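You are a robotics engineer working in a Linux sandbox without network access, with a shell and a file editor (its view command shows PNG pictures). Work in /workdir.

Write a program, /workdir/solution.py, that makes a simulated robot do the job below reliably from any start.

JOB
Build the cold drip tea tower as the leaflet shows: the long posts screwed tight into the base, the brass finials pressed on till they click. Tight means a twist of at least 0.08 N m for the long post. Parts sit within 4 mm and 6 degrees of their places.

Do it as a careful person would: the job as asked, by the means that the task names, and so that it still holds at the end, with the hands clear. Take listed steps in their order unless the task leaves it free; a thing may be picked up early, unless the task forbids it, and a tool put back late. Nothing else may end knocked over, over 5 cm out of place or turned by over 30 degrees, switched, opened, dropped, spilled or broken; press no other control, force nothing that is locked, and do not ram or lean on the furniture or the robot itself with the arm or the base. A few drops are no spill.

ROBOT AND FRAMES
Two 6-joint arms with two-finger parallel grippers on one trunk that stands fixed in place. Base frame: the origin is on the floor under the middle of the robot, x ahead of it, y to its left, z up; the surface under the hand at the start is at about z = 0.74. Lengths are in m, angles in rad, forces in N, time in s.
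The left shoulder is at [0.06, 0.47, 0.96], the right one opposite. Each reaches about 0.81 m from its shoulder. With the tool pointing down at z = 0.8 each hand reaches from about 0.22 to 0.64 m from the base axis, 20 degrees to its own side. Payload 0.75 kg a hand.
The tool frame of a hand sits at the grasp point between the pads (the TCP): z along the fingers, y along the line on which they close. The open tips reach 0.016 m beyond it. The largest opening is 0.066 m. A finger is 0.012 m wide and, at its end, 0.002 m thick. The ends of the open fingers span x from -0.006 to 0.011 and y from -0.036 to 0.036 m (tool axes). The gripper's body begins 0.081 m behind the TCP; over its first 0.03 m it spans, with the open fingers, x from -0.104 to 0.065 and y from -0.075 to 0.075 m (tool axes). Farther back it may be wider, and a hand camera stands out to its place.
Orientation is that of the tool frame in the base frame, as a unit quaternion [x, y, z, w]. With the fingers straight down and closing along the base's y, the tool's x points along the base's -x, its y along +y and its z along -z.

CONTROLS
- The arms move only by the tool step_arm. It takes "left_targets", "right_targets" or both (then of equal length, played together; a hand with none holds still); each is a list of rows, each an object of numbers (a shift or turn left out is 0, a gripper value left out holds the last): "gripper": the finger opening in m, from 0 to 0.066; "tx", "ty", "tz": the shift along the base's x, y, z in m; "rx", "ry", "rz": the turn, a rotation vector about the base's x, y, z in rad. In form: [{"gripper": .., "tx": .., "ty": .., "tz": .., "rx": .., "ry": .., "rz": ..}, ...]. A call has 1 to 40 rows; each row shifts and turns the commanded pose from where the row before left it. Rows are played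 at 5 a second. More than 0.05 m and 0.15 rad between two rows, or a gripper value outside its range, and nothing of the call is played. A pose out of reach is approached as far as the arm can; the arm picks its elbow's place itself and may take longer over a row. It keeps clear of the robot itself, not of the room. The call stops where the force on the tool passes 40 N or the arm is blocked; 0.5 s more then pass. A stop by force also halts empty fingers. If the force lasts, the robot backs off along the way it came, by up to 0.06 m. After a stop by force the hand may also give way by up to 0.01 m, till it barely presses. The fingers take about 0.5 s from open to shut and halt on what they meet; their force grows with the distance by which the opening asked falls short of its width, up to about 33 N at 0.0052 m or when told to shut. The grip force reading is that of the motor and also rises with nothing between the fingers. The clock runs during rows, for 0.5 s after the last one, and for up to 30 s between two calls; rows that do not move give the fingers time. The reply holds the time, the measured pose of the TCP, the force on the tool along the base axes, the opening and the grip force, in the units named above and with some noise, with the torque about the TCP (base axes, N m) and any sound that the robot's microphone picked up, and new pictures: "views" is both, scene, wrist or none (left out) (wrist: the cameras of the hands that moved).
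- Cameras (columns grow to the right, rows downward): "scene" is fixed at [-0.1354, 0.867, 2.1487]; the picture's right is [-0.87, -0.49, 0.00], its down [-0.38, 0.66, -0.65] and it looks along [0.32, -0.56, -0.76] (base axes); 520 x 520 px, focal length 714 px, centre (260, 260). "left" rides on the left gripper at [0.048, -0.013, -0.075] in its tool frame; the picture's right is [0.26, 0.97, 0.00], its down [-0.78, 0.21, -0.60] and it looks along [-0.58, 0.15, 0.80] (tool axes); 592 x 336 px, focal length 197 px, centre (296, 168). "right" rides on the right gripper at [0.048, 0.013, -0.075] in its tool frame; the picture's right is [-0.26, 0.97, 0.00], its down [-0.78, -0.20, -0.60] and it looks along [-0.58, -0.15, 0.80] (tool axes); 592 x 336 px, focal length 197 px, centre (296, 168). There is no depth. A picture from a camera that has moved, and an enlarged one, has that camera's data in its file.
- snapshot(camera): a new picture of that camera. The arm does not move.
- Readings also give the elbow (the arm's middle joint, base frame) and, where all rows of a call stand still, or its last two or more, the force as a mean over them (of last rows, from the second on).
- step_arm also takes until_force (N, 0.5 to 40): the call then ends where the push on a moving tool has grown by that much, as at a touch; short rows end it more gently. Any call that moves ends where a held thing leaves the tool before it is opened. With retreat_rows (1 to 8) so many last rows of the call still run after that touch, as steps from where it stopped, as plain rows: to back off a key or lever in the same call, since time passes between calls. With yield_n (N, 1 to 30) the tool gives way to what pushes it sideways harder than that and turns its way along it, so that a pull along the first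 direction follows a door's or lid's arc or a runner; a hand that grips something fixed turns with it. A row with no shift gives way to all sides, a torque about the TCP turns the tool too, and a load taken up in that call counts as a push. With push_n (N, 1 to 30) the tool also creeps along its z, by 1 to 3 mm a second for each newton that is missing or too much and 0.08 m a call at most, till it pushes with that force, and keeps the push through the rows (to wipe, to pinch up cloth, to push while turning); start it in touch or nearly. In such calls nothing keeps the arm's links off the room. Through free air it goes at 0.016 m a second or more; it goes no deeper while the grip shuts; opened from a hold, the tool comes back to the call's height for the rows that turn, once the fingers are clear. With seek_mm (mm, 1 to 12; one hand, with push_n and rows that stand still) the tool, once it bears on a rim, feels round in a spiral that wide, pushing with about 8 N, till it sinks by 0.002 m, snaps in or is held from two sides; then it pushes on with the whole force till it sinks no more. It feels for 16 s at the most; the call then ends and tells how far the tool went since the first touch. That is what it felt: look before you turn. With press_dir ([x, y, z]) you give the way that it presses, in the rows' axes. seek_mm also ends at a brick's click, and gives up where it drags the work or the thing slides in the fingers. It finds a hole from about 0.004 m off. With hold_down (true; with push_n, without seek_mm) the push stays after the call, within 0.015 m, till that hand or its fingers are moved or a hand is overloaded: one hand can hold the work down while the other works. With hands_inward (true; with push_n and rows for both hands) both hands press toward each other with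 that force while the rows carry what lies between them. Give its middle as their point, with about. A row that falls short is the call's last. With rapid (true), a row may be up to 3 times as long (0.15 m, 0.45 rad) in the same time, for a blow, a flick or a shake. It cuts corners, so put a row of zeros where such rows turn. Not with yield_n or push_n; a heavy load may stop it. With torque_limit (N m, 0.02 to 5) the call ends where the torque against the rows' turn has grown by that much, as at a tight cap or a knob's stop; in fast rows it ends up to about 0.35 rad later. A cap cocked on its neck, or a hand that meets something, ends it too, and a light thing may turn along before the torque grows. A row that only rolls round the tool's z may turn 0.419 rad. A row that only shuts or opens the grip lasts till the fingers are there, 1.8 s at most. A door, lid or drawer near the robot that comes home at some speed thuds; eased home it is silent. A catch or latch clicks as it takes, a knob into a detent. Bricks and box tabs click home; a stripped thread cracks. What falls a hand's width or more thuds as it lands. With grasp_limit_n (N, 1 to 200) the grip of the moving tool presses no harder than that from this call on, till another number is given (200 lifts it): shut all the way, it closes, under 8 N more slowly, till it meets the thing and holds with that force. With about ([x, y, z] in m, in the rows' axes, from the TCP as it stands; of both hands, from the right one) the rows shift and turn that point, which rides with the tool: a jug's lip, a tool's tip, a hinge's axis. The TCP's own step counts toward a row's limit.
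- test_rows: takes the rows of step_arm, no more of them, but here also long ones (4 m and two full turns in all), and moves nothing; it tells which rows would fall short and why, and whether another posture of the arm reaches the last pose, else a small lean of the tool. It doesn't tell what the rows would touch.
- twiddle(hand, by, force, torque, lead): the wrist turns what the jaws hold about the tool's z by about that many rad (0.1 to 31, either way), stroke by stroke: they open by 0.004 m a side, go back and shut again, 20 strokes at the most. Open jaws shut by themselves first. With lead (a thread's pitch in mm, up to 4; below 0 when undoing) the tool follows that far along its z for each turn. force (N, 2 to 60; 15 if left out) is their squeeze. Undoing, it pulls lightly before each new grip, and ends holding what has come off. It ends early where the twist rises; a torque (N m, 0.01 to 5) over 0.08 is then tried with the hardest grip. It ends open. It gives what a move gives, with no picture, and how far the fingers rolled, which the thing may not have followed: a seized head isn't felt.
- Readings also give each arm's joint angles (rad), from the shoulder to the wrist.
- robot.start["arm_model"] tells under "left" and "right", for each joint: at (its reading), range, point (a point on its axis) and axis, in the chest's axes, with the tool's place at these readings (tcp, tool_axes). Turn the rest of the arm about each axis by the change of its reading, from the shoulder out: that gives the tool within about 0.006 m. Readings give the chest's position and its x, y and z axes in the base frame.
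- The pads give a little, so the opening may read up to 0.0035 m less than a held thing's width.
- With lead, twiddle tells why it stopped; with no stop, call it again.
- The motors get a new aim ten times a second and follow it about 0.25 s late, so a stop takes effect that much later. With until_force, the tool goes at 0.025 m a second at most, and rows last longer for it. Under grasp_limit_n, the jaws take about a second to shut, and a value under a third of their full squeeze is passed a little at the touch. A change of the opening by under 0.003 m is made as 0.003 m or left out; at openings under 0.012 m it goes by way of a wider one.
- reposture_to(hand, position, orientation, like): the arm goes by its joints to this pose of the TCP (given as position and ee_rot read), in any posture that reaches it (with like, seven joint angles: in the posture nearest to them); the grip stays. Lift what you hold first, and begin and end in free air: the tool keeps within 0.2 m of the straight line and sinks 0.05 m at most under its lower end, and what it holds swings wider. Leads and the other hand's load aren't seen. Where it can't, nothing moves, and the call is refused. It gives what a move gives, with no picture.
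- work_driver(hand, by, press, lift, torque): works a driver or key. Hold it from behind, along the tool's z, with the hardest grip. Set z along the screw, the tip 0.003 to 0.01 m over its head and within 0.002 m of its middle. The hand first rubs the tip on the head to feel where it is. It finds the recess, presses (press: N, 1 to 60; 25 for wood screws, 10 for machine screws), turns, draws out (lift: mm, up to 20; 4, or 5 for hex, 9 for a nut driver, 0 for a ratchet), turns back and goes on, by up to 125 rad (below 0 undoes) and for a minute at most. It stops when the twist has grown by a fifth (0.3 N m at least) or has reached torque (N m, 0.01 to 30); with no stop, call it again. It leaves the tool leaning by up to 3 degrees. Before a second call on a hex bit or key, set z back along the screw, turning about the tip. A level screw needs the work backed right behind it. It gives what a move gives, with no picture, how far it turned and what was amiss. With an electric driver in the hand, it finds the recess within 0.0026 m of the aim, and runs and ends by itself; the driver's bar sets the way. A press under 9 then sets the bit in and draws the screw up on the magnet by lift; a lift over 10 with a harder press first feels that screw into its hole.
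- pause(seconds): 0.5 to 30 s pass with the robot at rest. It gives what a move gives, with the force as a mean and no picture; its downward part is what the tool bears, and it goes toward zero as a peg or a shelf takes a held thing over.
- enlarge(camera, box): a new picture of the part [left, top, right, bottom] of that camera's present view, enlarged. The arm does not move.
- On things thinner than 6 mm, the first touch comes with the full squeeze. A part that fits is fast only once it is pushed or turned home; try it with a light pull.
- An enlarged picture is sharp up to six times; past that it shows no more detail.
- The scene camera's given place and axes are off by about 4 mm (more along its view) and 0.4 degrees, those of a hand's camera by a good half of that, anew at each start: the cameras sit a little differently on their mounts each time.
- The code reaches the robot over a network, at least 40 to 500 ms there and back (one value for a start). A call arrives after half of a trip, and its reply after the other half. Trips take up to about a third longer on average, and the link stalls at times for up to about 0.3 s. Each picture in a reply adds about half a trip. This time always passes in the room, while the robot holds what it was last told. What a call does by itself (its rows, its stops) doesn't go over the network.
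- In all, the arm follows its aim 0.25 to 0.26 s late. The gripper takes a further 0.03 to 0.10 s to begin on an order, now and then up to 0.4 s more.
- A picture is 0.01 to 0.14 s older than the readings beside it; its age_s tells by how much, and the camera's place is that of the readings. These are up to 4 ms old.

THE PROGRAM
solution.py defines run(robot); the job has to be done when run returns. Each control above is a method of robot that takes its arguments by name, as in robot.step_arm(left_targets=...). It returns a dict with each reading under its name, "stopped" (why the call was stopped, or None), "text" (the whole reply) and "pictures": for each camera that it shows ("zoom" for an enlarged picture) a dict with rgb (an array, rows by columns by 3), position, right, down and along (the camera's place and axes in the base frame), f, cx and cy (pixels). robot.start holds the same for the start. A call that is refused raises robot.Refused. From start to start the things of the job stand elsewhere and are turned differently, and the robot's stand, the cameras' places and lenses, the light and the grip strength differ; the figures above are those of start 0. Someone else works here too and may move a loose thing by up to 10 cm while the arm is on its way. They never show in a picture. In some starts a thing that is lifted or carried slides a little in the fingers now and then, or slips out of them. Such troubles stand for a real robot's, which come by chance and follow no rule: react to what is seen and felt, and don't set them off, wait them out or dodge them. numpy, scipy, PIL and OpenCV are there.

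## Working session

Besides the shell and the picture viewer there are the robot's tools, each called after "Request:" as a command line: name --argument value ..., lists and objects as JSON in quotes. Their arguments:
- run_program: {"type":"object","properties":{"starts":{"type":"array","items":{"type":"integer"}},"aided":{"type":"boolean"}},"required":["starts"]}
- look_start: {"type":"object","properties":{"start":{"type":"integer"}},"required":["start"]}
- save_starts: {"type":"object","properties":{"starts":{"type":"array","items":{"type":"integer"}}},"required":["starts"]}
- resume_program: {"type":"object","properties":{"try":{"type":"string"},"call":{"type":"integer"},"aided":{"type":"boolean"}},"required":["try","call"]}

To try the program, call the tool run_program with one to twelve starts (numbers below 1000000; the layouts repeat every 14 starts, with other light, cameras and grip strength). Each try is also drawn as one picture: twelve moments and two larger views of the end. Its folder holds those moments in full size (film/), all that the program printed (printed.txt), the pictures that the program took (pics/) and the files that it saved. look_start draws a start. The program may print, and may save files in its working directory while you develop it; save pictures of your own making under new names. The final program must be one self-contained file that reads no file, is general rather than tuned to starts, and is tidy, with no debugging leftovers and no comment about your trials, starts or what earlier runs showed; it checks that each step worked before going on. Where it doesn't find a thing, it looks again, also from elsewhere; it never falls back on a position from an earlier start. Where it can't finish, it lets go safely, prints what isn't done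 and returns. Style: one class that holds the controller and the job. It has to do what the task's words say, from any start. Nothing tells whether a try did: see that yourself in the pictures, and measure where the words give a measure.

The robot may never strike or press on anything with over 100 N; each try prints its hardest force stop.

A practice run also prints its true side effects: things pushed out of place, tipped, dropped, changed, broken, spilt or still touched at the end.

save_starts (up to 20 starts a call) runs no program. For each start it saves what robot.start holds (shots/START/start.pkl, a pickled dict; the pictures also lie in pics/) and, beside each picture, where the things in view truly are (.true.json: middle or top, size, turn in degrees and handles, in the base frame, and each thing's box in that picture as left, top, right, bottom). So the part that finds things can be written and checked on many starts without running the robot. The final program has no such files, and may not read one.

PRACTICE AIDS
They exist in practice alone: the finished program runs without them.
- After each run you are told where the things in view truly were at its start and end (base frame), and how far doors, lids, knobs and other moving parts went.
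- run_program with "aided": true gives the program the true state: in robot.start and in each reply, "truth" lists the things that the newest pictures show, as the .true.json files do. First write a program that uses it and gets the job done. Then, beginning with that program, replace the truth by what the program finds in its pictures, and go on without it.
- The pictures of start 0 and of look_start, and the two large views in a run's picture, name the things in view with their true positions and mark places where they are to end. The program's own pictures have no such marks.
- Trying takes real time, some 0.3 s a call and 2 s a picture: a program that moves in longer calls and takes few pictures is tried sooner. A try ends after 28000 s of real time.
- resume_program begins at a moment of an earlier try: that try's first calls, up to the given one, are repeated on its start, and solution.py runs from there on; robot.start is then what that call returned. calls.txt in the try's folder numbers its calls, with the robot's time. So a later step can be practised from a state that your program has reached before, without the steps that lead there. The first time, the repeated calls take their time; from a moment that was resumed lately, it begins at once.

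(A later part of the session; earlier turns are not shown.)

```bash
cd /workdir/dev; cat p0_math.py p1_shapes.py
```

```text
"""Builds the cold drip tea tower with two soft arms, guided by model-based vision.

The parts are bodies of revolution of known size. Their outlines are fitted to the
pictures, which gives the places of the parts and calibrates the cameras and the arms.
Lengths are in m, angles in rad and forces in N; the drawings of the parts are in mm.
"""
from types import SimpleNamespace as Record

import cv2
import numpy as np
from scipy.spatial.distance import cdist
from scipy.spatial.transform import Rotation

MM = 1e-3
UP = np.array([0.0, 0.0, 1.0])
HANDS = ("left", "right")
JOINTS = [0, 1, 3, 4, 5, 6]
OPEN = 0.066
PLATFORM = (.20, .845)
APPROACH = .05
LIFT = .045
STOPOVER = 3
IN_HAND = (.0015, .0005, .0015, .012, .03, .012)
AZIMUTHS = np.arange(36) * np.pi / 18
TILTS = np.r_[0:1:.08, 1.05:2:.12]
SAG = np.array([0, .022, .010, 0, .004, 0])
PARKED = np.array([.2, -.75, 2.0, 0, 1.5, 0])
REACHES = np.array([.6, .6, .45, .15, .22, .1])
# An arm's errors: joint zeros (6), place of the shoulder (3), camera mount (6), give of three joints under load.
ARM_DOUBT = np.diag([.02, .02, .02, .04, .04, .05, *[.008] * 3, *[.0025] * 3, *[.005] * 3, .002, .003, .006])
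STIFFNESS = np.array([43, 265, 227, 10.4, 37, 10.4])


# ---------------------------------------------------------------- geometry

def unit(v):
    return v / np.maximum(np.linalg.norm(v, axis=-1, keepdims=True), 1e-12)


def norm(v):
    return np.linalg.norm(v, axis=-1)


def wrap(angle):
    return (angle + np.pi) % (2 * np.pi) - np.pi


def turn(vector):
    return Rotation.from_rotvec(vector).as_matrix()


def turn_of(matrix):
    return Rotation.from_matrix(matrix).as_rotvec()


def about(axis, angle):
    """Rotation matrices about the x (0), y (1) or z (2) axis."""
    angle = np.asarray(angle, float)
    i, j = (axis + 1) % 3, (axis + 2) % 3
    m = np.zeros(angle.shape + (3, 3))
    m[..., axis, axis] = 1
    m[..., i, i] = m[..., j, j] = np.cos(angle)
    m[..., j, i] = np.sin(angle)
    m[..., i, j] = -np.sin(angle)
    return m


def heading(angle):
    return about(2, angle)[..., 0]


def pose(position, rotation=np.eye(3)):
    position = np.asarray(position, float)
    m = np.zeros(np.broadcast_shapes(position.shape[:-1], rotation.shape[:-2]) + (4, 4))
    m[..., :3, :3], m[..., :3, 3], m[..., 3, 3] = rotation, position, 1
    return m


def place(frame):
    return frame[..., :3, 3]


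def apply(frame, points):
    return points @ np.swapaxes(frame[..., :3, :3], -1, -2) + frame[..., None, :3, 3]


def shifted(frame, shift):
    return pose(place(frame) + shift, frame[..., :3, :3])


def nudged(frame, twist):
    """The frame shifted and turned about its own origin, along the base's axes."""
    return pose(place(frame) + twist[:3], turn(twist[3:]) @ frame[:3, :3])


def twist_between(start, goal):
    return np.r_[place(goal) - place(start), turn_of(goal[:3, :3] @ start[:3, :3].T)]


def between(start, goal, fractions):
    twist = np.outer(fractions, twist_between(start, goal))
    return pose(place(start) + twist[:, :3], turn(twist[:, 3:]) @ start[:3, :3])


def lean(frame):
    return np.arccos(np.clip(frame[2, 2], -1, 1))


def yaw(frame):
    return np.arctan2(frame[1, 0], frame[0, 0])


def swung(frame, axis_point, angles):
    """The frame turned by each of the angles about the upright axis through that point."""
    return pose(axis_point, about(2, angles)) @ shifted(frame, -axis_point)


def tool_axes(azimuth, tilt, roll=0.0):
    """Fingers leaning from straight down by tilt toward azimuth, rolled about themselves."""
    return about(2, azimuth) @ about(1, np.pi - np.asarray(tilt)) @ about(2, roll)


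def backed(frames, distance):
    return shifted(frames, -distance * frames[..., :3, 2])


def motion(things, frame, *sigmas):
    """A way in which things may be off: as one with the frame, by so much along and about its axes."""
    axes = frame[:3, :3]
    return [(thing, np.block([[axes, np.cross(axes.T, place(thing.frame) - place(frame)).T], [0 * axes, axes]]) * sigmas)
            for thing in things]


def wobble(thing, shift, angle):
    return motion([thing], thing.frame, *[shift] * 3, *[angle] * 3)


def slide(things, frame, shift, angle, rise=.0001, tilt=.001):
    """The motion of things that rest on the table."""
    return motion(things, pose(place(frame)), shift, shift, rise, tilt, tilt, angle)


# ---------------------------------------------------------------- arm kinematics

def make_arm(name, model, chest):
    """Link sizes and limits from the robot's model, with both arms in one sign convention."""
    points, axes = np.array(model["point"]) + chest, np.array(model["axis"])
    tcp = np.array(model["tcp"]) + chest
    sign = np.ones(6)
    sign[[0, 3, 5]] = np.sign([axes[0, 2], axes[4] @ (points[5] - points[3]), axes[6] @ (tcp - points[5])])
    at = sign * np.array(model["at"])[JOINTS]
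    return Record(
        name=name, sign=sign, shoulder=points[1], side=np.sign(points[1, 1]),
        upper=(points[3] - points[1]) @ about(2, at[0]) @ about(1, at[1]) * [1, 0, 1],
        fore=norm(points[5] - points[3]), hand=norm(tcp - points[5]),
        limits=np.sort(sign[:, None] * np.array(model["range"])[JOINTS]),
        errors=np.zeros(len(ARM_DOUBT)), doubt=ARM_DOUBT,
        # A joint rests at its command plus its sag, short of that by the play in which friction holds it.
        sag=SAG.copy(), play=np.array([.006, .014, .009, .003, .003, .005]),
        joints=at, command=at, opening=OPEN, width=OPEN, held=None, hold=None, lens=None)


def forward(arm, q):
    """Tool frame, joint axes and a point on each axis at the joint angles q."""
    q = np.moveaxis(np.asarray(q), -1, 0)
    waist = about(2, q[0])
    elbow = arm.shoulder + waist @ about(1, q[1]) @ arm.upper
    fore = waist @ about(1, q[1] + q[2]) @ about(2, q[3])
    wrist = elbow + arm.fore * fore[..., 2]
    tool = fore @ about(1, q[4]) @ about(2, q[5])
    shoulder = np.broadcast_to(arm.shoulder, elbow.shape)
    axes = np.stack([waist[..., 2], waist[..., 1], waist[..., 1], fore[..., 2], fore[..., 1], tool[..., 2]], -2)
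    points = np.stack([shoulder, shoulder, elbow, wrist, wrist, wrist], -2)
    return pose(wrist + arm.hand * tool[..., 2], tool), axes, points


def jacobian(arm, q, point=None):
    frame, axes, points = forward(arm, q)
    point = place(frame) if point is None else point
    return np.vstack([np.cross(axes, point - points).T, axes.T])


def gravity_load(arm, q):
    """Rough torques that the arm's weight puts on the shoulder, the elbow and the wrist."""
    frame, axes, points = forward(arm, q)
    elbow, wrist = points[..., 2, :], points[..., 3, :]
    masses = [(8, .25 * arm.shoulder + .75 * elbow), (7, .4 * elbow + .6 * wrist), (7, .55 * wrist + .45 * place(frame))]
    return np.stack([sum(-w * np.cross(axes[..., j, :], c - points[..., j, :])[..., 2] for w, c in masses[k:])
                     for k, j in enumerate((1, 2, 4))], -1)


def misreading(arm, q):
    """By how much the true joint angles exceed their readings."""
    error = np.broadcast_to(arm.errors[:6], np.shape(q)).copy()
    error[..., [1, 2, 4]] += arm.errors[15:] * gravity_load(arm, q)
    return error


def true_frame(arm, q):
    return shifted(forward(arm, q + misreading(arm, q))[0], arm.errors[6:9])


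def solve(arm, frames):
    """The joint angles for these tool frames, with the elbow up and the wrist bent down."""
    to_wrist = place(frames) - arm.hand * frames[..., :3, 2] - arm.shoulder
    reach, upper = norm(to_wrist), norm(arm.upper)
    crook = np.arctan2(arm.upper[0], arm.upper[2])
    bend = np.arccos(np.clip((reach ** 2 - upper ** 2 - arm.fore ** 2) / (2 * upper * arm.fore), -1, 1))
    waist = np.arctan2(to_wrist[..., 1], to_wrist[..., 0])
    lift = np.arccos(to_wrist[..., 2] / reach) - np.arctan2(arm.fore * np.sin(bend), upper + arm.fore * np.cos(bend))
    m = np.swapaxes(about(2, waist) @ about(1, lift + bend), -1, -2) @ frames[..., :3, :3]
    return np.stack([waist, lift - crook, bend + crook, np.arctan2(m[..., 1, 2], m[..., 0, 2]),
                     np.arccos(np.clip(m[..., 2, 2], -1, 1)), np.arctan2(m[..., 2, 1], -m[..., 2, 0])], -1)


def inverse(arm, frames):
    """The joint readings that truly put the tool at these frames."""
    q = solve(arm, shifted(frames, -arm.errors[6:9]))
    return q - misreading(arm, q)


def margin(arm, q):
    """How far the joints keep from their limits, from full stretch and from the straight wrist."""
    low, high = arm.limits[:, 0] + .15, arm.limits[:, 1] - .15
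    low[2:5], high[2:4] = (.5, -2.0, .17), (2.4, 2.0)
    return np.minimum(q - low, high - q).min(-1)


def joints_read(arm, reply):
    """The joint readings, sharpened by the finer readings of the tool and the elbow."""
    q = arm.sign * np.array(reply[arm.name + "_joint angles"])[JOINTS]
    frame, _, points = forward(arm, q)
    read = pose(reply[arm.name + "_position"], Rotation.from_quat(reply[arm.name + "_ee_rot"]).as_matrix())
    slopes = np.vstack([jacobian(arm, q), jacobian(arm, q, points[2])[:3] * [1, 1, 0, 0, 0, 0], np.eye(6)])
    gaps = np.r_[twist_between(frame, read), reply[arm.name + "_elbow"] - points[2], np.zeros(6)]
    weights = 1 / np.repeat([.00015, .0007, .00015, .0009], [3, 3, 3, 6])
    return q + np.linalg.lstsq(slopes * weights[:, None], gaps * weights, rcond=None)[0]


def camera_frame(arm, q):
    return true_frame(arm, q) @ nudged(arm.lens, arm.errors[9:15])


def camera_slopes(arm, q):
    """How the hand camera's frame moves with each of the arm's errors."""
    true_q = q + misreading(arm, q)
    tool = forward(arm, true_q)[0]
    joints = jacobian(arm, true_q, place(tool @ arm.lens))
    return np.hstack([joints, np.eye(6, 3), np.kron(np.eye(2), tool[:3, :3]),
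                      joints[:, [1, 2, 4]] * gravity_load(arm, q)])


# ---------------------------------------------------------------- drawings of the parts

BOARD = MM * np.array([185, 410, 10])
TABLE = .74
RAISED = {"shelf": .012, "long post": .007}
BRIMFUL = ("flask", "glass", "globe")
OUTLINE, ANY, FOOT = range(3)
DARK, LIGHT = 1, -1
HOLES = 66 * MM * heading(np.arange(3) * 2 * np.pi / 3)


def rim(r, z, side=1, cap=1, mode=OUTLINE, shade=0, centre=(0, 0, 0)):
    """Samples of a circular edge between a wall (side 1 outer, -1 inner) and a flat face (cap 1 up, -1 down).

    It counts where it is an OUTLINE, where ANY of the two faces shows, or as the FOOT of a wall.
    shade tells if the material is DARK or LIGHT against what lies beyond the edge.
    """
    n = int(np.clip(2 * r, 14, 100))
    out = heading(np.arange(n) * 2 * np.pi / n)
    return np.c_[centre + MM * (r * out + z * UP), out, np.tile([side, cap, mode, shade], (n, 1))]


def wall(r0, z0, r1, z1, shade=0):
    """Samples of the outline of a cylinder or cone: radius, height, slope and shade."""
    n = int(np.clip(np.hypot(r1 - r0, z1 - z0) / 2, 2, 50))
    t = (np.arange(n) + .5) / n
    return np.c_[MM * (r0 + t * (r1 - r0)), MM * (z0 + t * (z1 - z0)), np.tile([(r1 - r0) / (z1 - z0), shade], (n, 1))]


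def filling(solids):
    """Balls (x, y, z, radius) that line the solids."""
    balls = []
    for outer, bottom, top, *_ in solids:
        size = min(outer, 12, max((top - bottom) / 2, 8))
        for z in np.linspace(min(bottom + size, (bottom + top) / 2), max(top - size, (bottom + top) / 2), int((top - bottom) / 18) + 1):
            for r in np.arange(outer - size, max(outer - 60, -1), -24):
                n = int(r / 3.5) + 1
                balls += [(*(r * out[:2]), z, size) for out in heading(np.arange(n) * 2 * np.pi / n)]
    return MM * np.array(balls)


def drawing(rims, walls, opaque, clear=()):
    """The opaque and the clear solids are tubes: outer radius, bottom, top and inner radius."""
    solids = [(*solid, 0)[:4] for solid in (*opaque, *clear)]
    return Record(rims=np.vstack(rims + [np.zeros((0, 10))]), walls=np.vstack(walls + [np.zeros((0, 4))]),
                  solids=MM * np.array(solids), opaque=len(opaque), balls=filling(solids),
                  height=MM * max(s[2] for s in solids), radius=MM * max(s[0] for s in solids))


def post_drawing(foot, shoulder, top, rims=(), walls=(), solids=()):
    return drawing([rim(9.4, shoulder), rim(9.4, foot, cap=-1), rim(3.4, top), *rims],
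                   [wall(9.4, foot + 2, 9.4, shoulder - 1), wall(4.9, shoulder + 2, 4.9, top - 4), *walls],
                   [(9.4, foot, shoulder), (4.9, shoulder, top - 3), (3.4, shoulder, top), *solids])


def dark_lip(outer, inner, z):
    return [rim(outer, z, mode=ANY, shade=DARK), rim(inner, z, side=-1, mode=ANY, shade=DARK)]


DRAWINGS = {
    "base": drawing([rim(82, 18, shade=DARK), rim(46, 22, shade=LIGHT), rim(46, 18, mode=FOOT, shade=LIGHT),
                     rim(42, 22, side=-1, shade=LIGHT), rim(42, 18, side=-1, mode=FOOT, shade=LIGHT)]
                    + [rim(4.35, 18, side=-1, mode=ANY, shade=LIGHT, centre=c) for c in HOLES],
                    [], [(82, 0, 18), (46, 18, 22, 42)]),
    "shelf": drawing([rim(82, 10, shade=DARK), rim(82, 0, cap=-1, shade=DARK), rim(28.2, 10, side=-1, shade=DARK)]
                     + [rim(5.5, 10, side=-1, mode=ANY, centre=c) for c in HOLES], [], [(82, 0, 10, 28.2)]),
    "long post": post_drawing(9, 134, 158, walls=[wall(3.9, 1.5, 3.9, 8)], solids=[(3.9, 0, 9)]),
    "short post": post_drawing(0, 85, 105, [rim(9.4, 15, mode=FOOT)]),
    "flask": drawing(dark_lip(24, 21.2, 90), [], [],
                     [(40, 0, 30), (34, 30, 42), (28, 42, 54), (23, 54, 62), (21, 62, 78), (24, 78, 90)]),
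    "globe": drawing(dark_lip(24, 21.2, 126), [], [],
                     [(14, 0, 20), (36, 20, 40), (46, 40, 85), (40, 85, 95), (31, 95, 103), (24, 103, 126)]),
    "glass": drawing([rim(32.5, 32), rim(32.5, 28, cap=-1), rim(23.5, 44, shade=DARK), rim(23.5, 4, cap=-1, shade=DARK)],
                     [wall(23.5, 5, 23.5, 43, shade=DARK)], [(23.5, 4, 44), (32.5, 28, 32, 27)], [(27, 0, 72)]),
    "lid": drawing([rim(26, 13, shade=DARK), rim(26, 8, cap=-1), rim(20.4, 0, cap=-1), rim(7.8, 31, mode=ANY)],
                   [wall(8.4, 14, 9.9, 27)], [(20.4, 0, 8), (26, 8, 13), (8.3, 13, 22), (9.4, 22, 29), (7.8, 29, 31)]),
    "finial": drawing([rim(10.5, 0, cap=-1), rim(10.5, 22.5)],
                      [wall(10.5, 1, 10.5, 12), wall(10.7, 13.8, 12, 17.3), wall(12, 17.7, 10.6, 22), wall(10, 22.9, 6, 25)],
                      [(10.5, 0, 22.5), (11.4, 16, 19.5), (7.5, 22, 24.4), (3, 24, 26)]),
    "rack": drawing([], [], [(21, 0, 15)]),
    "stand": drawing([], [], [(75, 0, 12)]),
    "cup": drawing([rim(37, 37), rim(28, 37, side=-1, mode=ANY), rim(37, 0, cap=-1)], [wall(37, 2, 37, 35)], [(37, 0, 37, 28)]),
}


def new_part(kind, frame=None):
    return Record(kind=kind, drawing=DRAWINGS[kind], frame=frame, seated=False, seen=0, match=0.0)


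def lying(size, spot, headings):
    """The frames of a part that lies on its side at that spot."""
    axes = about(2, headings) @ about(1, np.pi / 2)
    return pose(spot + size.radius * UP - size.height / 2 * axes[..., 2], axes)


def handling(heights, width, spare, squeeze, rise, depth=0, offset=0, skew=0):
    """The ways to hold a part: tool frames in its frame, by way and azimuth, and how much each way is disliked.

    It is gripped at one of the heights, where it is that wide, and comes in from rise above its seat.
    depth moves the grip toward the fingertips and offset off the axis; skew centres a tilted finger in a hole.
    """
    ways = [(height, tilt, roll, side) for height in heights for tilt in TILTS
            for roll in (0, np.pi) for side in {offset, -offset}]
    height, tilt, roll, side = np.array(ways).T[:, :, None]
    axes = tool_axes(AZIMUTHS, tilt, roll)
    pad = np.stack([3.5 + skew * tilt * np.cos(roll), side, np.full_like(side, depth)], -1)
    return Record(tools=pose(MM * (height[..., None] * UP - (axes @ pad[..., None])[..., 0]), axes),
                  dislike=1.5 * (roll > 0) + .025 * np.abs(height - heights[0]) + 2 * np.maximum(tilt - .8, 0),
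                  width=MM * width, opening=min(MM * (width + spare), OPEN), squeeze=squeeze, rise=MM * rise)


HANDLING = {
    "long post": handling((68, 85, 105), 18.8, 16, 200, 35),
    "short post": handling((55, 70), 18.8, 16, 200, 40),
    "shelf": handling((5,), 55, 12, 200, 50, depth=8, offset=53.5, skew=8),
    "flask": handling((76, 82), 44, 16, 20, 170, depth=6),
    "glass": handling((55, 62), 54, 12, 20, 60, depth=3),
    "globe": handling((116,), 48, 18, 25, 70, depth=5),
    "finial": handling((16,), 23, 14, 200, 35, depth=10),
    "lid": handling((25.5,), 19, 16, 15, 35, depth=10),
}

# The leaflet's steps: the part, the height of its seat over the board, how deep it enters and if it goes on a post.
LEAFLET = [("long post", 14, 4, True), ("flask", 18, 4, False), ("shelf", 143, 24, False), ("glass", 125, 28, False),
           ("short post", 153, 14, True), ("shelf", 238, 20, False), ("finial", 248, 10, True),
           ("globe", 215, 12, False), ("lid", 333, 8, False)]
THREAD = Record(length=5 * MM, pitch=1.5 * MM)
```

```bash
cd /workdir/dev; cat p2_vision.py p3_ctl.py
```

```text
# ---------------------------------------------------------------- pictures

def picture_frame(picture):
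    axes = np.array([picture["right"], picture["down"], picture["along"]]).T
    return pose(picture["position"], Rotation.from_matrix(axes).as_matrix())


def make_view(picture, camera):
    """A picture with its camera; several enlargements may share one camera."""
    rgb = np.asarray(picture["rgb"], np.float32)
    return Record(rgb=cv2.GaussianBlur(rgb, (0, 0), .7), camera=camera, f=picture["f"],
                  centre=np.array([picture["cx"], picture["cy"]]), size=np.array(rgb.shape[1::-1]),
                  hidden=np.zeros(rgb.shape[:2], np.uint8), slopes={})


def project(view, points):
    local = (points - place(view.camera.frame)) @ view.camera.frame[:3, :3]
    return view.centre + view.f * local[..., :2] / np.maximum(local[..., 2:], 1e-3), local[..., 2]


def pixels(image, uv):
    uv = np.clip(uv - .5, -5, 5000).astype(np.float32)
    return cv2.remap(image, uv[..., 0], uv[..., 1], cv2.INTER_LINEAR, borderMode=cv2.BORDER_REPLICATE)


def hide(view, points):
    """Marks the convex hull of the points as covered by the robot."""
    uv, depth = project(view, points)
    if (depth > .004).sum() > 2:
        hull = cv2.convexHull(np.clip(uv[depth > .004], -9000, 9000).astype(np.int32))
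        cv2.fillConvexPoly(view.hidden, hull, 1)


def in_sight(view, points):
    uv, depth = project(view, points)
    index = np.clip(uv, 0, view.size - 1).astype(int)
    inside = (depth > .015) & (uv > 3).all(-1) & (uv < view.size - 3).all(-1)
    return inside & (view.hidden[index[..., 1], index[..., 0]] == 0)


def behind(eye, points, part):
    """Which of the points does this part hide from the eye?"""
    back = np.linalg.inv(part.frame)
    start = apply(back, points)
    ray = apply(back, np.atleast_2d(eye)) - start
    rise = np.where(np.abs(ray[:, 2]) < 1e-9, 1e-9, ray[:, 2])
    nearest = -(start[:, :2] * ray[:, :2]).sum(1) / np.maximum((ray[:, :2] ** 2).sum(1), 1e-12)
    hit = np.zeros(len(points), bool)
    for outer, low, high, inner in part.drawing.solids[:part.drawing.opaque] + np.array([-.4, .4, -.4, .4]) * MM:
        t0, t1 = np.clip(np.sort([(low - start[:, 2]) / rise, (high - start[:, 2]) / rise], 0), 0, 1)
        radii = [norm(start[:, :2] + t[:, None] * ray[:, :2]) for t in (np.clip(nearest, t0, t1), t0, t1)]
        hit |= (t1 > t0) & (radii[0] < outer) & (np.maximum(radii[1], radii[2]) > inner)
    return hit


def hiders(view, part, others):
    """Those of the others that may come between the camera and the part."""
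    others = [other for other in others if other is not part and other.frame is not None and other.drawing.opaque]
    reach = [np.hypot(p.drawing.radius, p.drawing.height / 2) for p in (part, *others)]
    return [other for other, size in zip(others, reach[1:])
            if blocked(place(view.camera.frame), middle(part), middle(other)[None], size + reach[0])]


def outline(view, part, others=()):
    """The part's visible edge samples: place, normal in the picture (away from the material) and shade."""
    eye = apply(np.linalg.inv(part.frame), place(view.camera.frame)[None])[0]
    rims = part.drawing.rims
    points, out, (side, cap, mode, shade) = rims[:, :3], rims[:, 3:6], rims[:, 6:].T
    wall_shows, cap_shows = ((eye - points) * out).sum(1) * side > 0, (eye - points)[:, 2] * cap > 0
    keep = np.choose(mode.astype(int), [wall_shows ^ cap_shows, wall_shows | cap_shows, wall_shows & cap_shows])
    inward = np.where(cap_shows[:, None], -side[:, None] * out, -cap[:, None] * UP)
    inward[mode == FOOT] = cap[mode == FOOT, None] * UP
    rows = [np.c_[points, np.cross(UP, out), inward, shade][keep]]
    r, z, slope, shade = part.drawing.walls.T
    cosine = (r + slope * (eye[2] - z)) / max(norm(eye[:2]), 1e-6)
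    for sign in (1, -1):
        out = heading(np.arctan2(eye[1], eye[0]) + sign * np.arccos(np.clip(cosine, -1, 1)))
        samples = np.c_[r[:, None] * out + z[:, None] * UP, slope[:, None] * out + UP, -out, shade]
        rows.append(samples[np.abs(cosine) < .98])
    rows = np.vstack(rows)
    points = apply(part.frame, rows[:, :3])
    keep = in_sight(view, points)
    for other in (part, *others):
        if keep.any():
            keep[keep] = ~behind(place(view.camera.frame), points[keep], other)
    rows, points = rows[keep], points[keep]
    uv = project(view, points)[0]
    along, inward = (project(view, points + 1e-4 * rows[:, k:k + 3] @ part.frame[:3, :3].T)[0] - uv for k in (3, 6))
    normal = unit(along[:, ::-1] * [1, -1])
    normal *= np.where((normal * inward).sum(1, keepdims=True) > 0, -1, 1)
    return Record(points=points, normal=normal, shade=rows[:, 9])


def edge_support(view, edges, points, blur):
    """For many trial placements of the edge samples: how many of them the picture bears out, and how many it has in sight."""
    blur = round(max(blur, .5) * 2) / 2
    if blur not in view.slopes:
        smooth = cv2.GaussianBlur(view.rgb, (0, 0), blur)
        view.slopes[blur] = [cv2.Sobel(smooth, -1, *d) * np.hypot(blur, 1) / 8 for d in ((1, 0), (0, 1))]
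    uv = project(view, points)[0]
    gx, gy = (pixels(slope, uv) for slope in view.slopes[blur])
    nx, ny = edges.normal.T[:, :, None].astype(np.float32)
    across, along = gx * nx + gy * ny, gx * ny - gy * nx
    strength = norm(across) * (across.sum(-1) * edges.shade >= 0)
    aligned = np.clip(1 - 1.5 * norm(along) / (strength + 1e-3), 0, 1)
    visible = in_sight(view, points)
    return (np.clip((strength - 1.5) / 10, 0, 1) * aligned * visible).sum(1), visible.sum(1)


def find_edges(view, uv, edges, reach):
    """Distance in pixels from each sample to the likeliest edge along its normal, and whether there is one."""
    steps = np.arange(-np.ceil(reach.max()) - 1, np.ceil(reach.max()) + 1.1, .5)
    line = uv[:, None] + steps[None, :, None] * edges.normal[:, None]
    sideways = edges.normal[:, None, ::-1] * [1, -1]
    colour = sum(pixels(view.rgb, line + k * sideways) for k in (-1, 0, 1)) / 3
    change, steps = colour[:, 2:] - colour[:, :-2], steps[2:-2]
    size = norm(change)
    before, at, after = size[:, :-2], size[:, 1:-1], size[:, 2:]
    peak = (at >= before) & (at > after) & (at > 4) & (change.sum(-1)[:, 1:-1] * edges.shade[:, None] >= 0)
    merit = peak * (np.abs(steps) <= reach[:, None]) * np.minimum(at, 40) * np.exp(-(steps / reach[:, None]) ** 2)
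    best = np.arange(len(uv)), merit.argmax(1)
    bend = np.minimum(before[best] - 2 * at[best] + after[best], -1e-6)
    return steps[best[1]] + .25 * np.clip((before[best] - after[best]) / bend, -2, 2), merit[best] > 0


def fit(views, parts, motions, others=(), slack=.003):
    """Moves parts and cameras, in the given ways, so that the parts' outlines meet the pictures' edges.

    slack is how far off the outlines may be at first. Each part is told how many of its samples were in sight
    and which share of them was matched. Returns how far each motion went, in sigmas, and the covariance of that.
    """
    ends = np.cumsum([way[0][1].shape[1] for way in motions])
    free, amounts = {}, np.zeros(ends[-1])
    for way, end in zip(motions, ends):
        for thing, twists in way:
            entry = free.setdefault(id(thing), Record(thing=thing, prior=thing.frame, twists=np.zeros((6, ends[-1]))))
            entry.twists[:, end - twists.shape[1]:end] = twists
    for scale in (1, .6, .35, .2, .1, 0, 0):
        samples = [np.zeros((0, 3 + len(amounts)))]
        for part in parts:
            part.seen = matched = 0
            for view in views:
                edges = outline(view, part, hiders(view, part, others or parts))
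                if len(edges.points) < 3:
                    continue
                uv, depth = project(view, edges.points)
                noise = np.hypot(.3, .1 * MM * view.f / depth)
                reach = np.clip(scale * slack * view.f / depth, 1 + 3 * noise, 30)
                gap, found = find_edges(view, uv, edges, reach)
                part.seen += len(gap)
                matched += (found & (np.abs(gap) < 2.5 * noise)).sum()
                local = np.c_[edges.normal, -(edges.normal * (uv - view.centre)).sum(1) / view.f]
                push = (local * view.f / depth[:, None]) @ view.camera.frame[:3, :3].T
                slope = np.zeros((len(gap), len(amounts)))
                for thing, sign in ((part, 1), (view.camera, -1)):
                    if id(thing) in free:
                        slope += sign * np.c_[push, np.cross(edges.points - place(thing.frame), push)] @ free[id(thing)].twists
                samples.append(np.c_[gap, noise, reach, slope][found])
            part.match = matched / max(part.seen, 1)
        samples = np.vstack(samples)
        (gap, noise, reach), slope = samples[:, :3].T, samples[:, 3:]
        step = np.zeros(len(amounts))
        for width in (1, .5, .3, .2):
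            miss = (gap - slope @ step) / np.maximum(width * reach, noise)
            weighted = slope.T / (noise * (1 + miss ** 2)) ** 2
            knowledge = weighted @ slope + np.eye(len(amounts))
            step = np.linalg.solve(knowledge, weighted @ gap - amounts)
        amounts += step
        for entry in free.values():
            entry.thing.frame = nudged(entry.prior, entry.twists @ amounts)
    return amounts, np.linalg.inv(knowledge)


def support_at(views, part, frames, step, others=()):
    """The share of the part's outline that the views bear out at each of these nearby frames, which lie step apart."""
    moves = frames @ np.linalg.inv(part.frame)
    tally = np.zeros((2, len(moves)))
    for view in views:
        edges = outline(view, part, hiders(view, part, others))
        if len(edges.points):
            if len(moves) > 50:
                edges = Record(**{name: values[::len(edges.points) // 70 + 1] for name, values in vars(edges).items()})
            blur = min(.4 * step * view.f / np.median(project(view, edges.points)[1]), 5)
            tally += np.hstack([edge_support(view, edges, apply(moves[k:k + 2000], edges.points), blur)
                                for k in range(0, len(moves), 2000)])
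    return tally[0] / (tally[1] + 8)


def best_views(views, part, count):
    """The views that show the part largest."""
    points = np.array([place(part.frame), middle(part), top(part)])
    merits = [in_sight(view, points).mean() * view.f / max(project(view, points)[1][1], .05) for view in views]
    return [views[k] for k in np.argsort(merits)[::-1][:count] if merits[k] > 0]


def scan(views, part, frames, step, others):
    """The support at like frames spread over the table, taken patch by patch since the outline changes."""
    patches = np.unique(np.floor(place(frames)[:, :2] / .09), axis=0, return_inverse=True)[1].ravel()
    support = np.zeros(len(frames))
    for patch in range(patches.max() + 1):
        inside = frames[patches == patch]
        part.frame = inside.mean(0)
        support[patches == patch] = support_at(best_views(views, part, 3), part, inside, step, others)
    return support


def lattice(step, *halves):
    ticks = [np.arange(-round(half / step), round(half / step) + 1) * step for half in halves]
    return np.stack(np.meshgrid(*ticks, indexing="ij"), -1).reshape(-1, len(halves))


def swivel(views, parts, half, step):
    """Turns the views' camera to where the outlines of the parts find the most support."""
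    camera = views[0].camera
    turns = turn(lattice(step, half, half, half))
    total = np.zeros(len(turns))
    for view in views:
        for part in parts:
            edges = outline(view, part, [p for p in parts if p is not part])
            if len(edges.points):
                trials = (edges.points - place(camera.frame)) @ turns + place(camera.frame)
                total += edge_support(view, edges, trials, .5 * step * view.f)[0]
    camera.frame = pose(place(camera.frame), turns[total.argmax()] @ camera.frame[:3, :3])


# ---------------------------------------------------------------- the robot's bulk

# Sections of a finger: z, its span along x, and that along y from the pad's face.
FINGER = np.array([(16, -1, 11, 0, 3), (0, -7, 14, 0, 9), (-20, -14, 17, 1, 16), (-45, -25, 28, 3, 24), (-62, -27, 28, 4, 25)])


def finger_corners(opening, sign):
    """Corners of the convex hull of one finger, with some room round it, in the tool frame."""
    return MM * np.array([(x, sign * (opening / 2 / MM + y), z + 2) for z, x0, x1, y0, y1 in FINGER
                          for x in (x0 - 2, x1 + 1) for y in (y0 - 1, y1 + 1)])


def finger_balls():
    """Small balls along the edges of the fingertip, and larger ones that fill the rest of the finger."""
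    balls = [(5, 1.5, 14.5, 1.5), (3, 5, -3, 5), (2, 8, -17, 7), (0, 12, -35, 10), (0, 15, -55, 12), (-3, 15, -70, 18)]
    for z, size in ((15, 1), (9, 1), (3, 2), (-5, 3), (-14, 4), (-25, 6), (-38, 9), (-55, 11)):
        x0, x1, y0, y1 = (np.interp(-z, -FINGER[:, 0], column) for column in FINGER.T[1:])
        across = (y0 + size, y1 - size) if size < 9 else ((y0 + y1) / 2,)
        balls += [(x, y, z, size) for x in (x0 + size, x1 - size) for y in across]
    return np.array(balls)


FINGER_FILLING = finger_balls()
FINGER_BALLS = 2 * len(FINGER_FILLING)


def hand_balls(opening, side):
    """Balls (x, y, z, radius) in the tool frame that fill the hand; the fingers come first."""
    fingers = [(FINGER_FILLING + [0, opening / 2 / MM, 0, 0]) * [1, sign, 1, 1] for sign in (1, -1)]
    balls = [(x, y, -95, 18) for x in (-12, 8) for y in (-62, -38, -13, 13, 38, 62)]
    balls += [(55, -13 * side, -85, 16), (32, -13 * side, -87, 10), (-45, 0, -110, 16)]
    balls += [(x, y, z, 20) for x, z in ((-75, -112), (-92, -100)) for y in (-8, 8)]
    balls += [(0, 0, -120, 32), (0, 0, -150, 36), (0, 0, -180, 38), (0, 0, -210, 38)]
    return MM * np.vstack(fingers + [balls])


def arm_balls(arm, q, opening):
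    """Centres of the balls that fill the hand and the arm at the readings q, and their radii."""
    frame, _, points = forward(arm, q + misreading(arm, q))
    hand = hand_balls(opening, arm.side)
    t = np.linspace(0, .87, 7)[:, None]
    links = [(1 - t) * points[..., k, None, :] + t * points[..., k + 1, None, :] for k in (2, 1)]
    radii = np.r_[hand[:, 3], .055, .045, .035, .035, .04, .04, .04, .06, .045, .04, .04, .04, .04, .055]
    return np.concatenate([apply(frame, hand[:, :3])] + links, -2) + arm.errors[6:9], radii


def gap_to(part, centres, radii):
    """Distance from each ball to the part's solids; for far balls it is only a lower bound."""
    size = part.drawing
    gaps = norm(centres - middle(part)) - np.hypot(size.radius, size.height / 2) - radii
    near = gaps < .04
    local = (centres[near] - place(part.frame)) @ part.frame[:3, :3]
    r, z = norm(local[:, :2]), local[:, 2]
    outer, low, high, inner = size.solids.T[:, :, None]
    dr, dz = np.maximum(r - outer, np.where(inner > 0, inner - r, -1)), np.maximum(low - z, z - high)
    apart = np.hypot(np.maximum(dr, 0), np.maximum(dz, 0)) + np.minimum(np.maximum(dr, dz), 0)
    gaps[near] = apart.min(0) - np.broadcast_to(radii, near.shape)[near]
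    return gaps


def middle(part):
    return place(part.frame) + part.frame[:3, 2] * part.drawing.height / 2


def top(part):
    return place(part.frame) + part.frame[:3, 2] * part.drawing.height


def blocked(eyes, points, centres, radii):
    """Does any ball lie across the line of sight from each eye to its point?"""
    ray, to_ball = (points - eyes)[..., None, :], centres - eyes[..., None, :]
    t = np.clip((to_ball * ray).sum(-1) / (ray * ray).sum(-1), 0, 1)
    return (norm(to_ball - t[..., None] * ray) < radii).any(-1)
class Setback(Exception):
    """A step did not work out."""


class TowerBuilder:
    """Controls both arms and builds the tower."""

    def __init__(self, robot):
        self.robot = robot
        self.now = robot.start
        chest = np.array(self.now["chest position"])
        self.arms = [make_arm(name, self.now["arm_model"][name], chest) for name in HANDS]
        self.left, self.right = self.arms
        self.sounds = []
        self.take_in(self.now)
        for arm in self.arms:
            arm.command = arm.joints
            arm.lens = np.linalg.inv(forward(arm, arm.joints)[0]) @ picture_frame(self.now["pictures"][arm.name])
        self.optics = {name: make_view(picture, None) for name, picture in self.now["pictures"].items()}
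        self.scene = Record(name="scene", frame=picture_frame(self.now["pictures"]["scene"]))
        self.parts, self.fixtures = [], []
        self.board, self.leaflet = None, .225
        self.chance = np.random.default_rng(0)

    # ------------------------------------------------------------ talking to the robot

    def call(self, control, **arguments):
        reply = getattr(self.robot, control)(**arguments)
        if "left_position" in reply:
            self.take_in(reply)
        return reply

    def take_in(self, reply):
        self.now = reply
        for arm in self.arms:
            arm.joints = joints_read(arm, reply)
            arm.width = reply[arm.name + "_width"]
            arm.force = np.array(reply[arm.name + "_contact_force"])
            arm.frame = true_frame(arm, arm.joints)
            if arm.held:
                arm.held.frame = arm.frame @ arm.hold

    def other(self, arm):
        return self.right if arm is self.left else self.left

    # ------------------------------------------------------------ moving

    def send(self, arm, commands, opening=None, **options):
        """Plays joint commands, one a row; the opening is set in the first row."""
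        frames = forward(arm, np.vstack([arm.command, commands]))[0]
        rows = []
        for start, goal in zip(frames, frames[1:]):
            twist = twist_between(start, goal)
            pieces = int(max(norm(twist[:3]) / .048, norm(twist[3:]) / .145)) + 1
            rows += [dict(zip(("tx", "ty", "tz", "rx", "ry", "rz"), (twist / pieces).tolist())) for _ in range(pieces)]
        if opening is not None:
            rows[0]["gripper"] = arm.opening = float(opening)
        arm.command = np.array(commands[-1])
        for k in range(0, len(rows), 40):
            reply = self.call("step_arm", **{arm.name + "_targets": rows[k:k + 40]}, **options)
            if reply["stopped"]:
                arm.command = arm.joints
                raise Setback(f"the {arm.name} arm was {reply['stopped']}")

    def follow(self, arm, path, wait=0, learn=True, **options):
        """Drives the joints along a path of readings, leading each by as much as its friction holds it back."""
        start = at = arm.joints
        command, way, commands = arm.command, np.zeros(6), []
        for q in path:
            moves = np.abs(q - at) > .001
            way, at = np.where(moves, np.sign(q - at), way), np.where(moves, q, at)
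            command = np.where(way != 0, q - arm.sag + way * arm.play, command)
            commands.append(command)
        self.send(arm, [arm.command] * wait + commands + [command], **options)
        if learn:
            self.learn_sag(arm, way * (np.abs(arm.joints - start) > .003), .6)

    def learn_sag(self, arm, way, trust):
        """Updates the sag from where the joints have come to rest after sliding this way."""
        lag = arm.joints - arm.command
        arm.sag = np.where(way != 0, arm.sag + trust * (lag + way * arm.play - arm.sag), arm.sag)
        arm.sag = np.clip(arm.sag, lag - arm.play - .002, lag + arm.play + .002)

    def line(self, arm, start, goal, step=.02):
        """Joint readings, one a row, along the straight way between two frames."""
        twist = twist_between(start, goal)
        rows = int(max(norm(twist[:3]) / step, norm(twist[3:]) / (5 * step))) + 1
        return inverse(arm, between(start, goal, np.arange(1, rows + 1) / rows))

    def glide(self, arm, goal, step=.01, **options):
        self.follow(arm, self.line(arm, arm.frame, goal, step), **options)

    def nudge(self, arm, point, shift, step=.004, learn=True, **options):
        """Shifts a point that rides with the tool. The command does not turn, so the arm moves at its finest."""
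        start, aim = arm.joints, forward(arm, arm.command)[0]
        lag = start - arm.command
        low, high = np.minimum(arm.sag - arm.play, lag) - lag, np.maximum(arm.sag + arm.play, lag) - lag
        to_joints = np.linalg.inv(jacobian(arm, arm.command))[:, :3]
        to_point = jacobian(arm, start + misreading(arm, start), point - arm.errors[6:9])[:3]
        rows, move, moves = int(norm(shift) / step) + 1, np.zeros(3), []
        for k in range(1, rows + 1):
            for _ in range(80):
                slide = np.clip(0, to_joints @ move + low, to_joints @ move + high)
                move = move + .5 * (shift * k / rows - to_point @ slide)
            moves.append(move)
        self.send(arm, solve(arm, shifted(aim, np.array(moves + [move]))), **options)
        if learn:
            went = arm.joints - start
            self.learn_sag(arm, np.sign(went) * (np.abs(went) > .002) * (went * slide > 0), .7)

    def settle(self, arm, goal, within, tries=2):
        """Nudges the tool till it is that near the goal."""
        for _ in range(tries):
            if norm(goal - place(arm.frame)) > within:
                self.nudge(arm, place(arm.frame), goal - place(arm.frame))

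    def swing(self, arm, way, pace):
        """Moves the joints straight from waypoint to waypoint, starting and ending softly."""
        path = [arm.joints[None]]
        for q in way:
            start = path[-1][-1]
            rows = int(np.abs((q - start) * [1.5, 1.5, 1.5, 1, 1, .8]).max() / pace * 1.3) + 2
            t = np.arange(1, rows + 1)[:, None] / rows
            path.append(start + (t - .1 * np.sin(2 * np.pi * t)) * (q - start))
        self.follow(arm, np.vstack(path[1:]), learn=False)

    def resync(self, arm, goal):
        """Ends a move at these joints by an absolute command, since relative rows drift."""
        arm.sag = SAG.copy()
        q = goal - arm.sag
        frame = forward(arm, q)[0]
        self.call("reposture_to", hand=arm.name, position=place(frame).tolist(),
                  orientation=Rotation.from_matrix(frame[:3, :3]).as_quat().tolist(),
                  like=np.insert(arm.sign * q, 2, 0).tolist())
        arm.command = q

    def grip(self, arm, opening, **options):
        self.send(arm, [arm.command], opening=opening, **options)

    # ------------------------------------------------------------ looking

    def camera_of(self, arm):
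        return Record(name=arm.name, frame=camera_frame(arm, arm.joints), arm=arm, joints=arm.joints)

    def shoot(self, camera, centre=None, half=None):
        """A new picture, enlarged round the ball of that centre and half size if one is given."""
        whole = self.optics[camera.name]
        whole.camera = camera
        if centre is None:
            picture = self.call("snapshot", camera=camera.name)["pictures"][camera.name]
        else:
            uv, depth = project(whole, centre)
            extent = whole.size * np.clip(half * whole.f / max(depth, .01) / whole.size[1], 1 / 12, .5)
            uv = np.clip(uv, extent, whole.size - extent)
            picture = self.call("enlarge", camera=camera.name, box=np.r_[uv - extent, uv + extent].tolist())["pictures"]["zoom"]
        view = make_view(picture, camera)
        self.mask_robot(view, centre)
        return view

    def mask_robot(self, view, subject=None):
        """Marks where the arms cover the picture; what lies behind the subject covers nothing of it."""
        eye = place(view.camera.frame)
        corners = np.vstack([lattice(1, 1, 1, 1)[:13], lattice(1, 1, 1, 1)[14:]])
        for arm in self.arms:
            centres, radii = arm_balls(arm, arm.joints, arm.width)
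            if arm.name == view.camera.name:
                for sign in (1, -1):
                    hide(view, apply(arm.frame, finger_corners(arm.width, sign)))
                continue
            for centre, radius in zip(centres, radii):
                if subject is None or norm(centre - eye) - radius < norm(subject - eye) + .02:
                    hide(view, centre + (radius + .002) * unit(corners))

    def carried(self, part):
        return any(part is arm.held for arm in self.arms)
```

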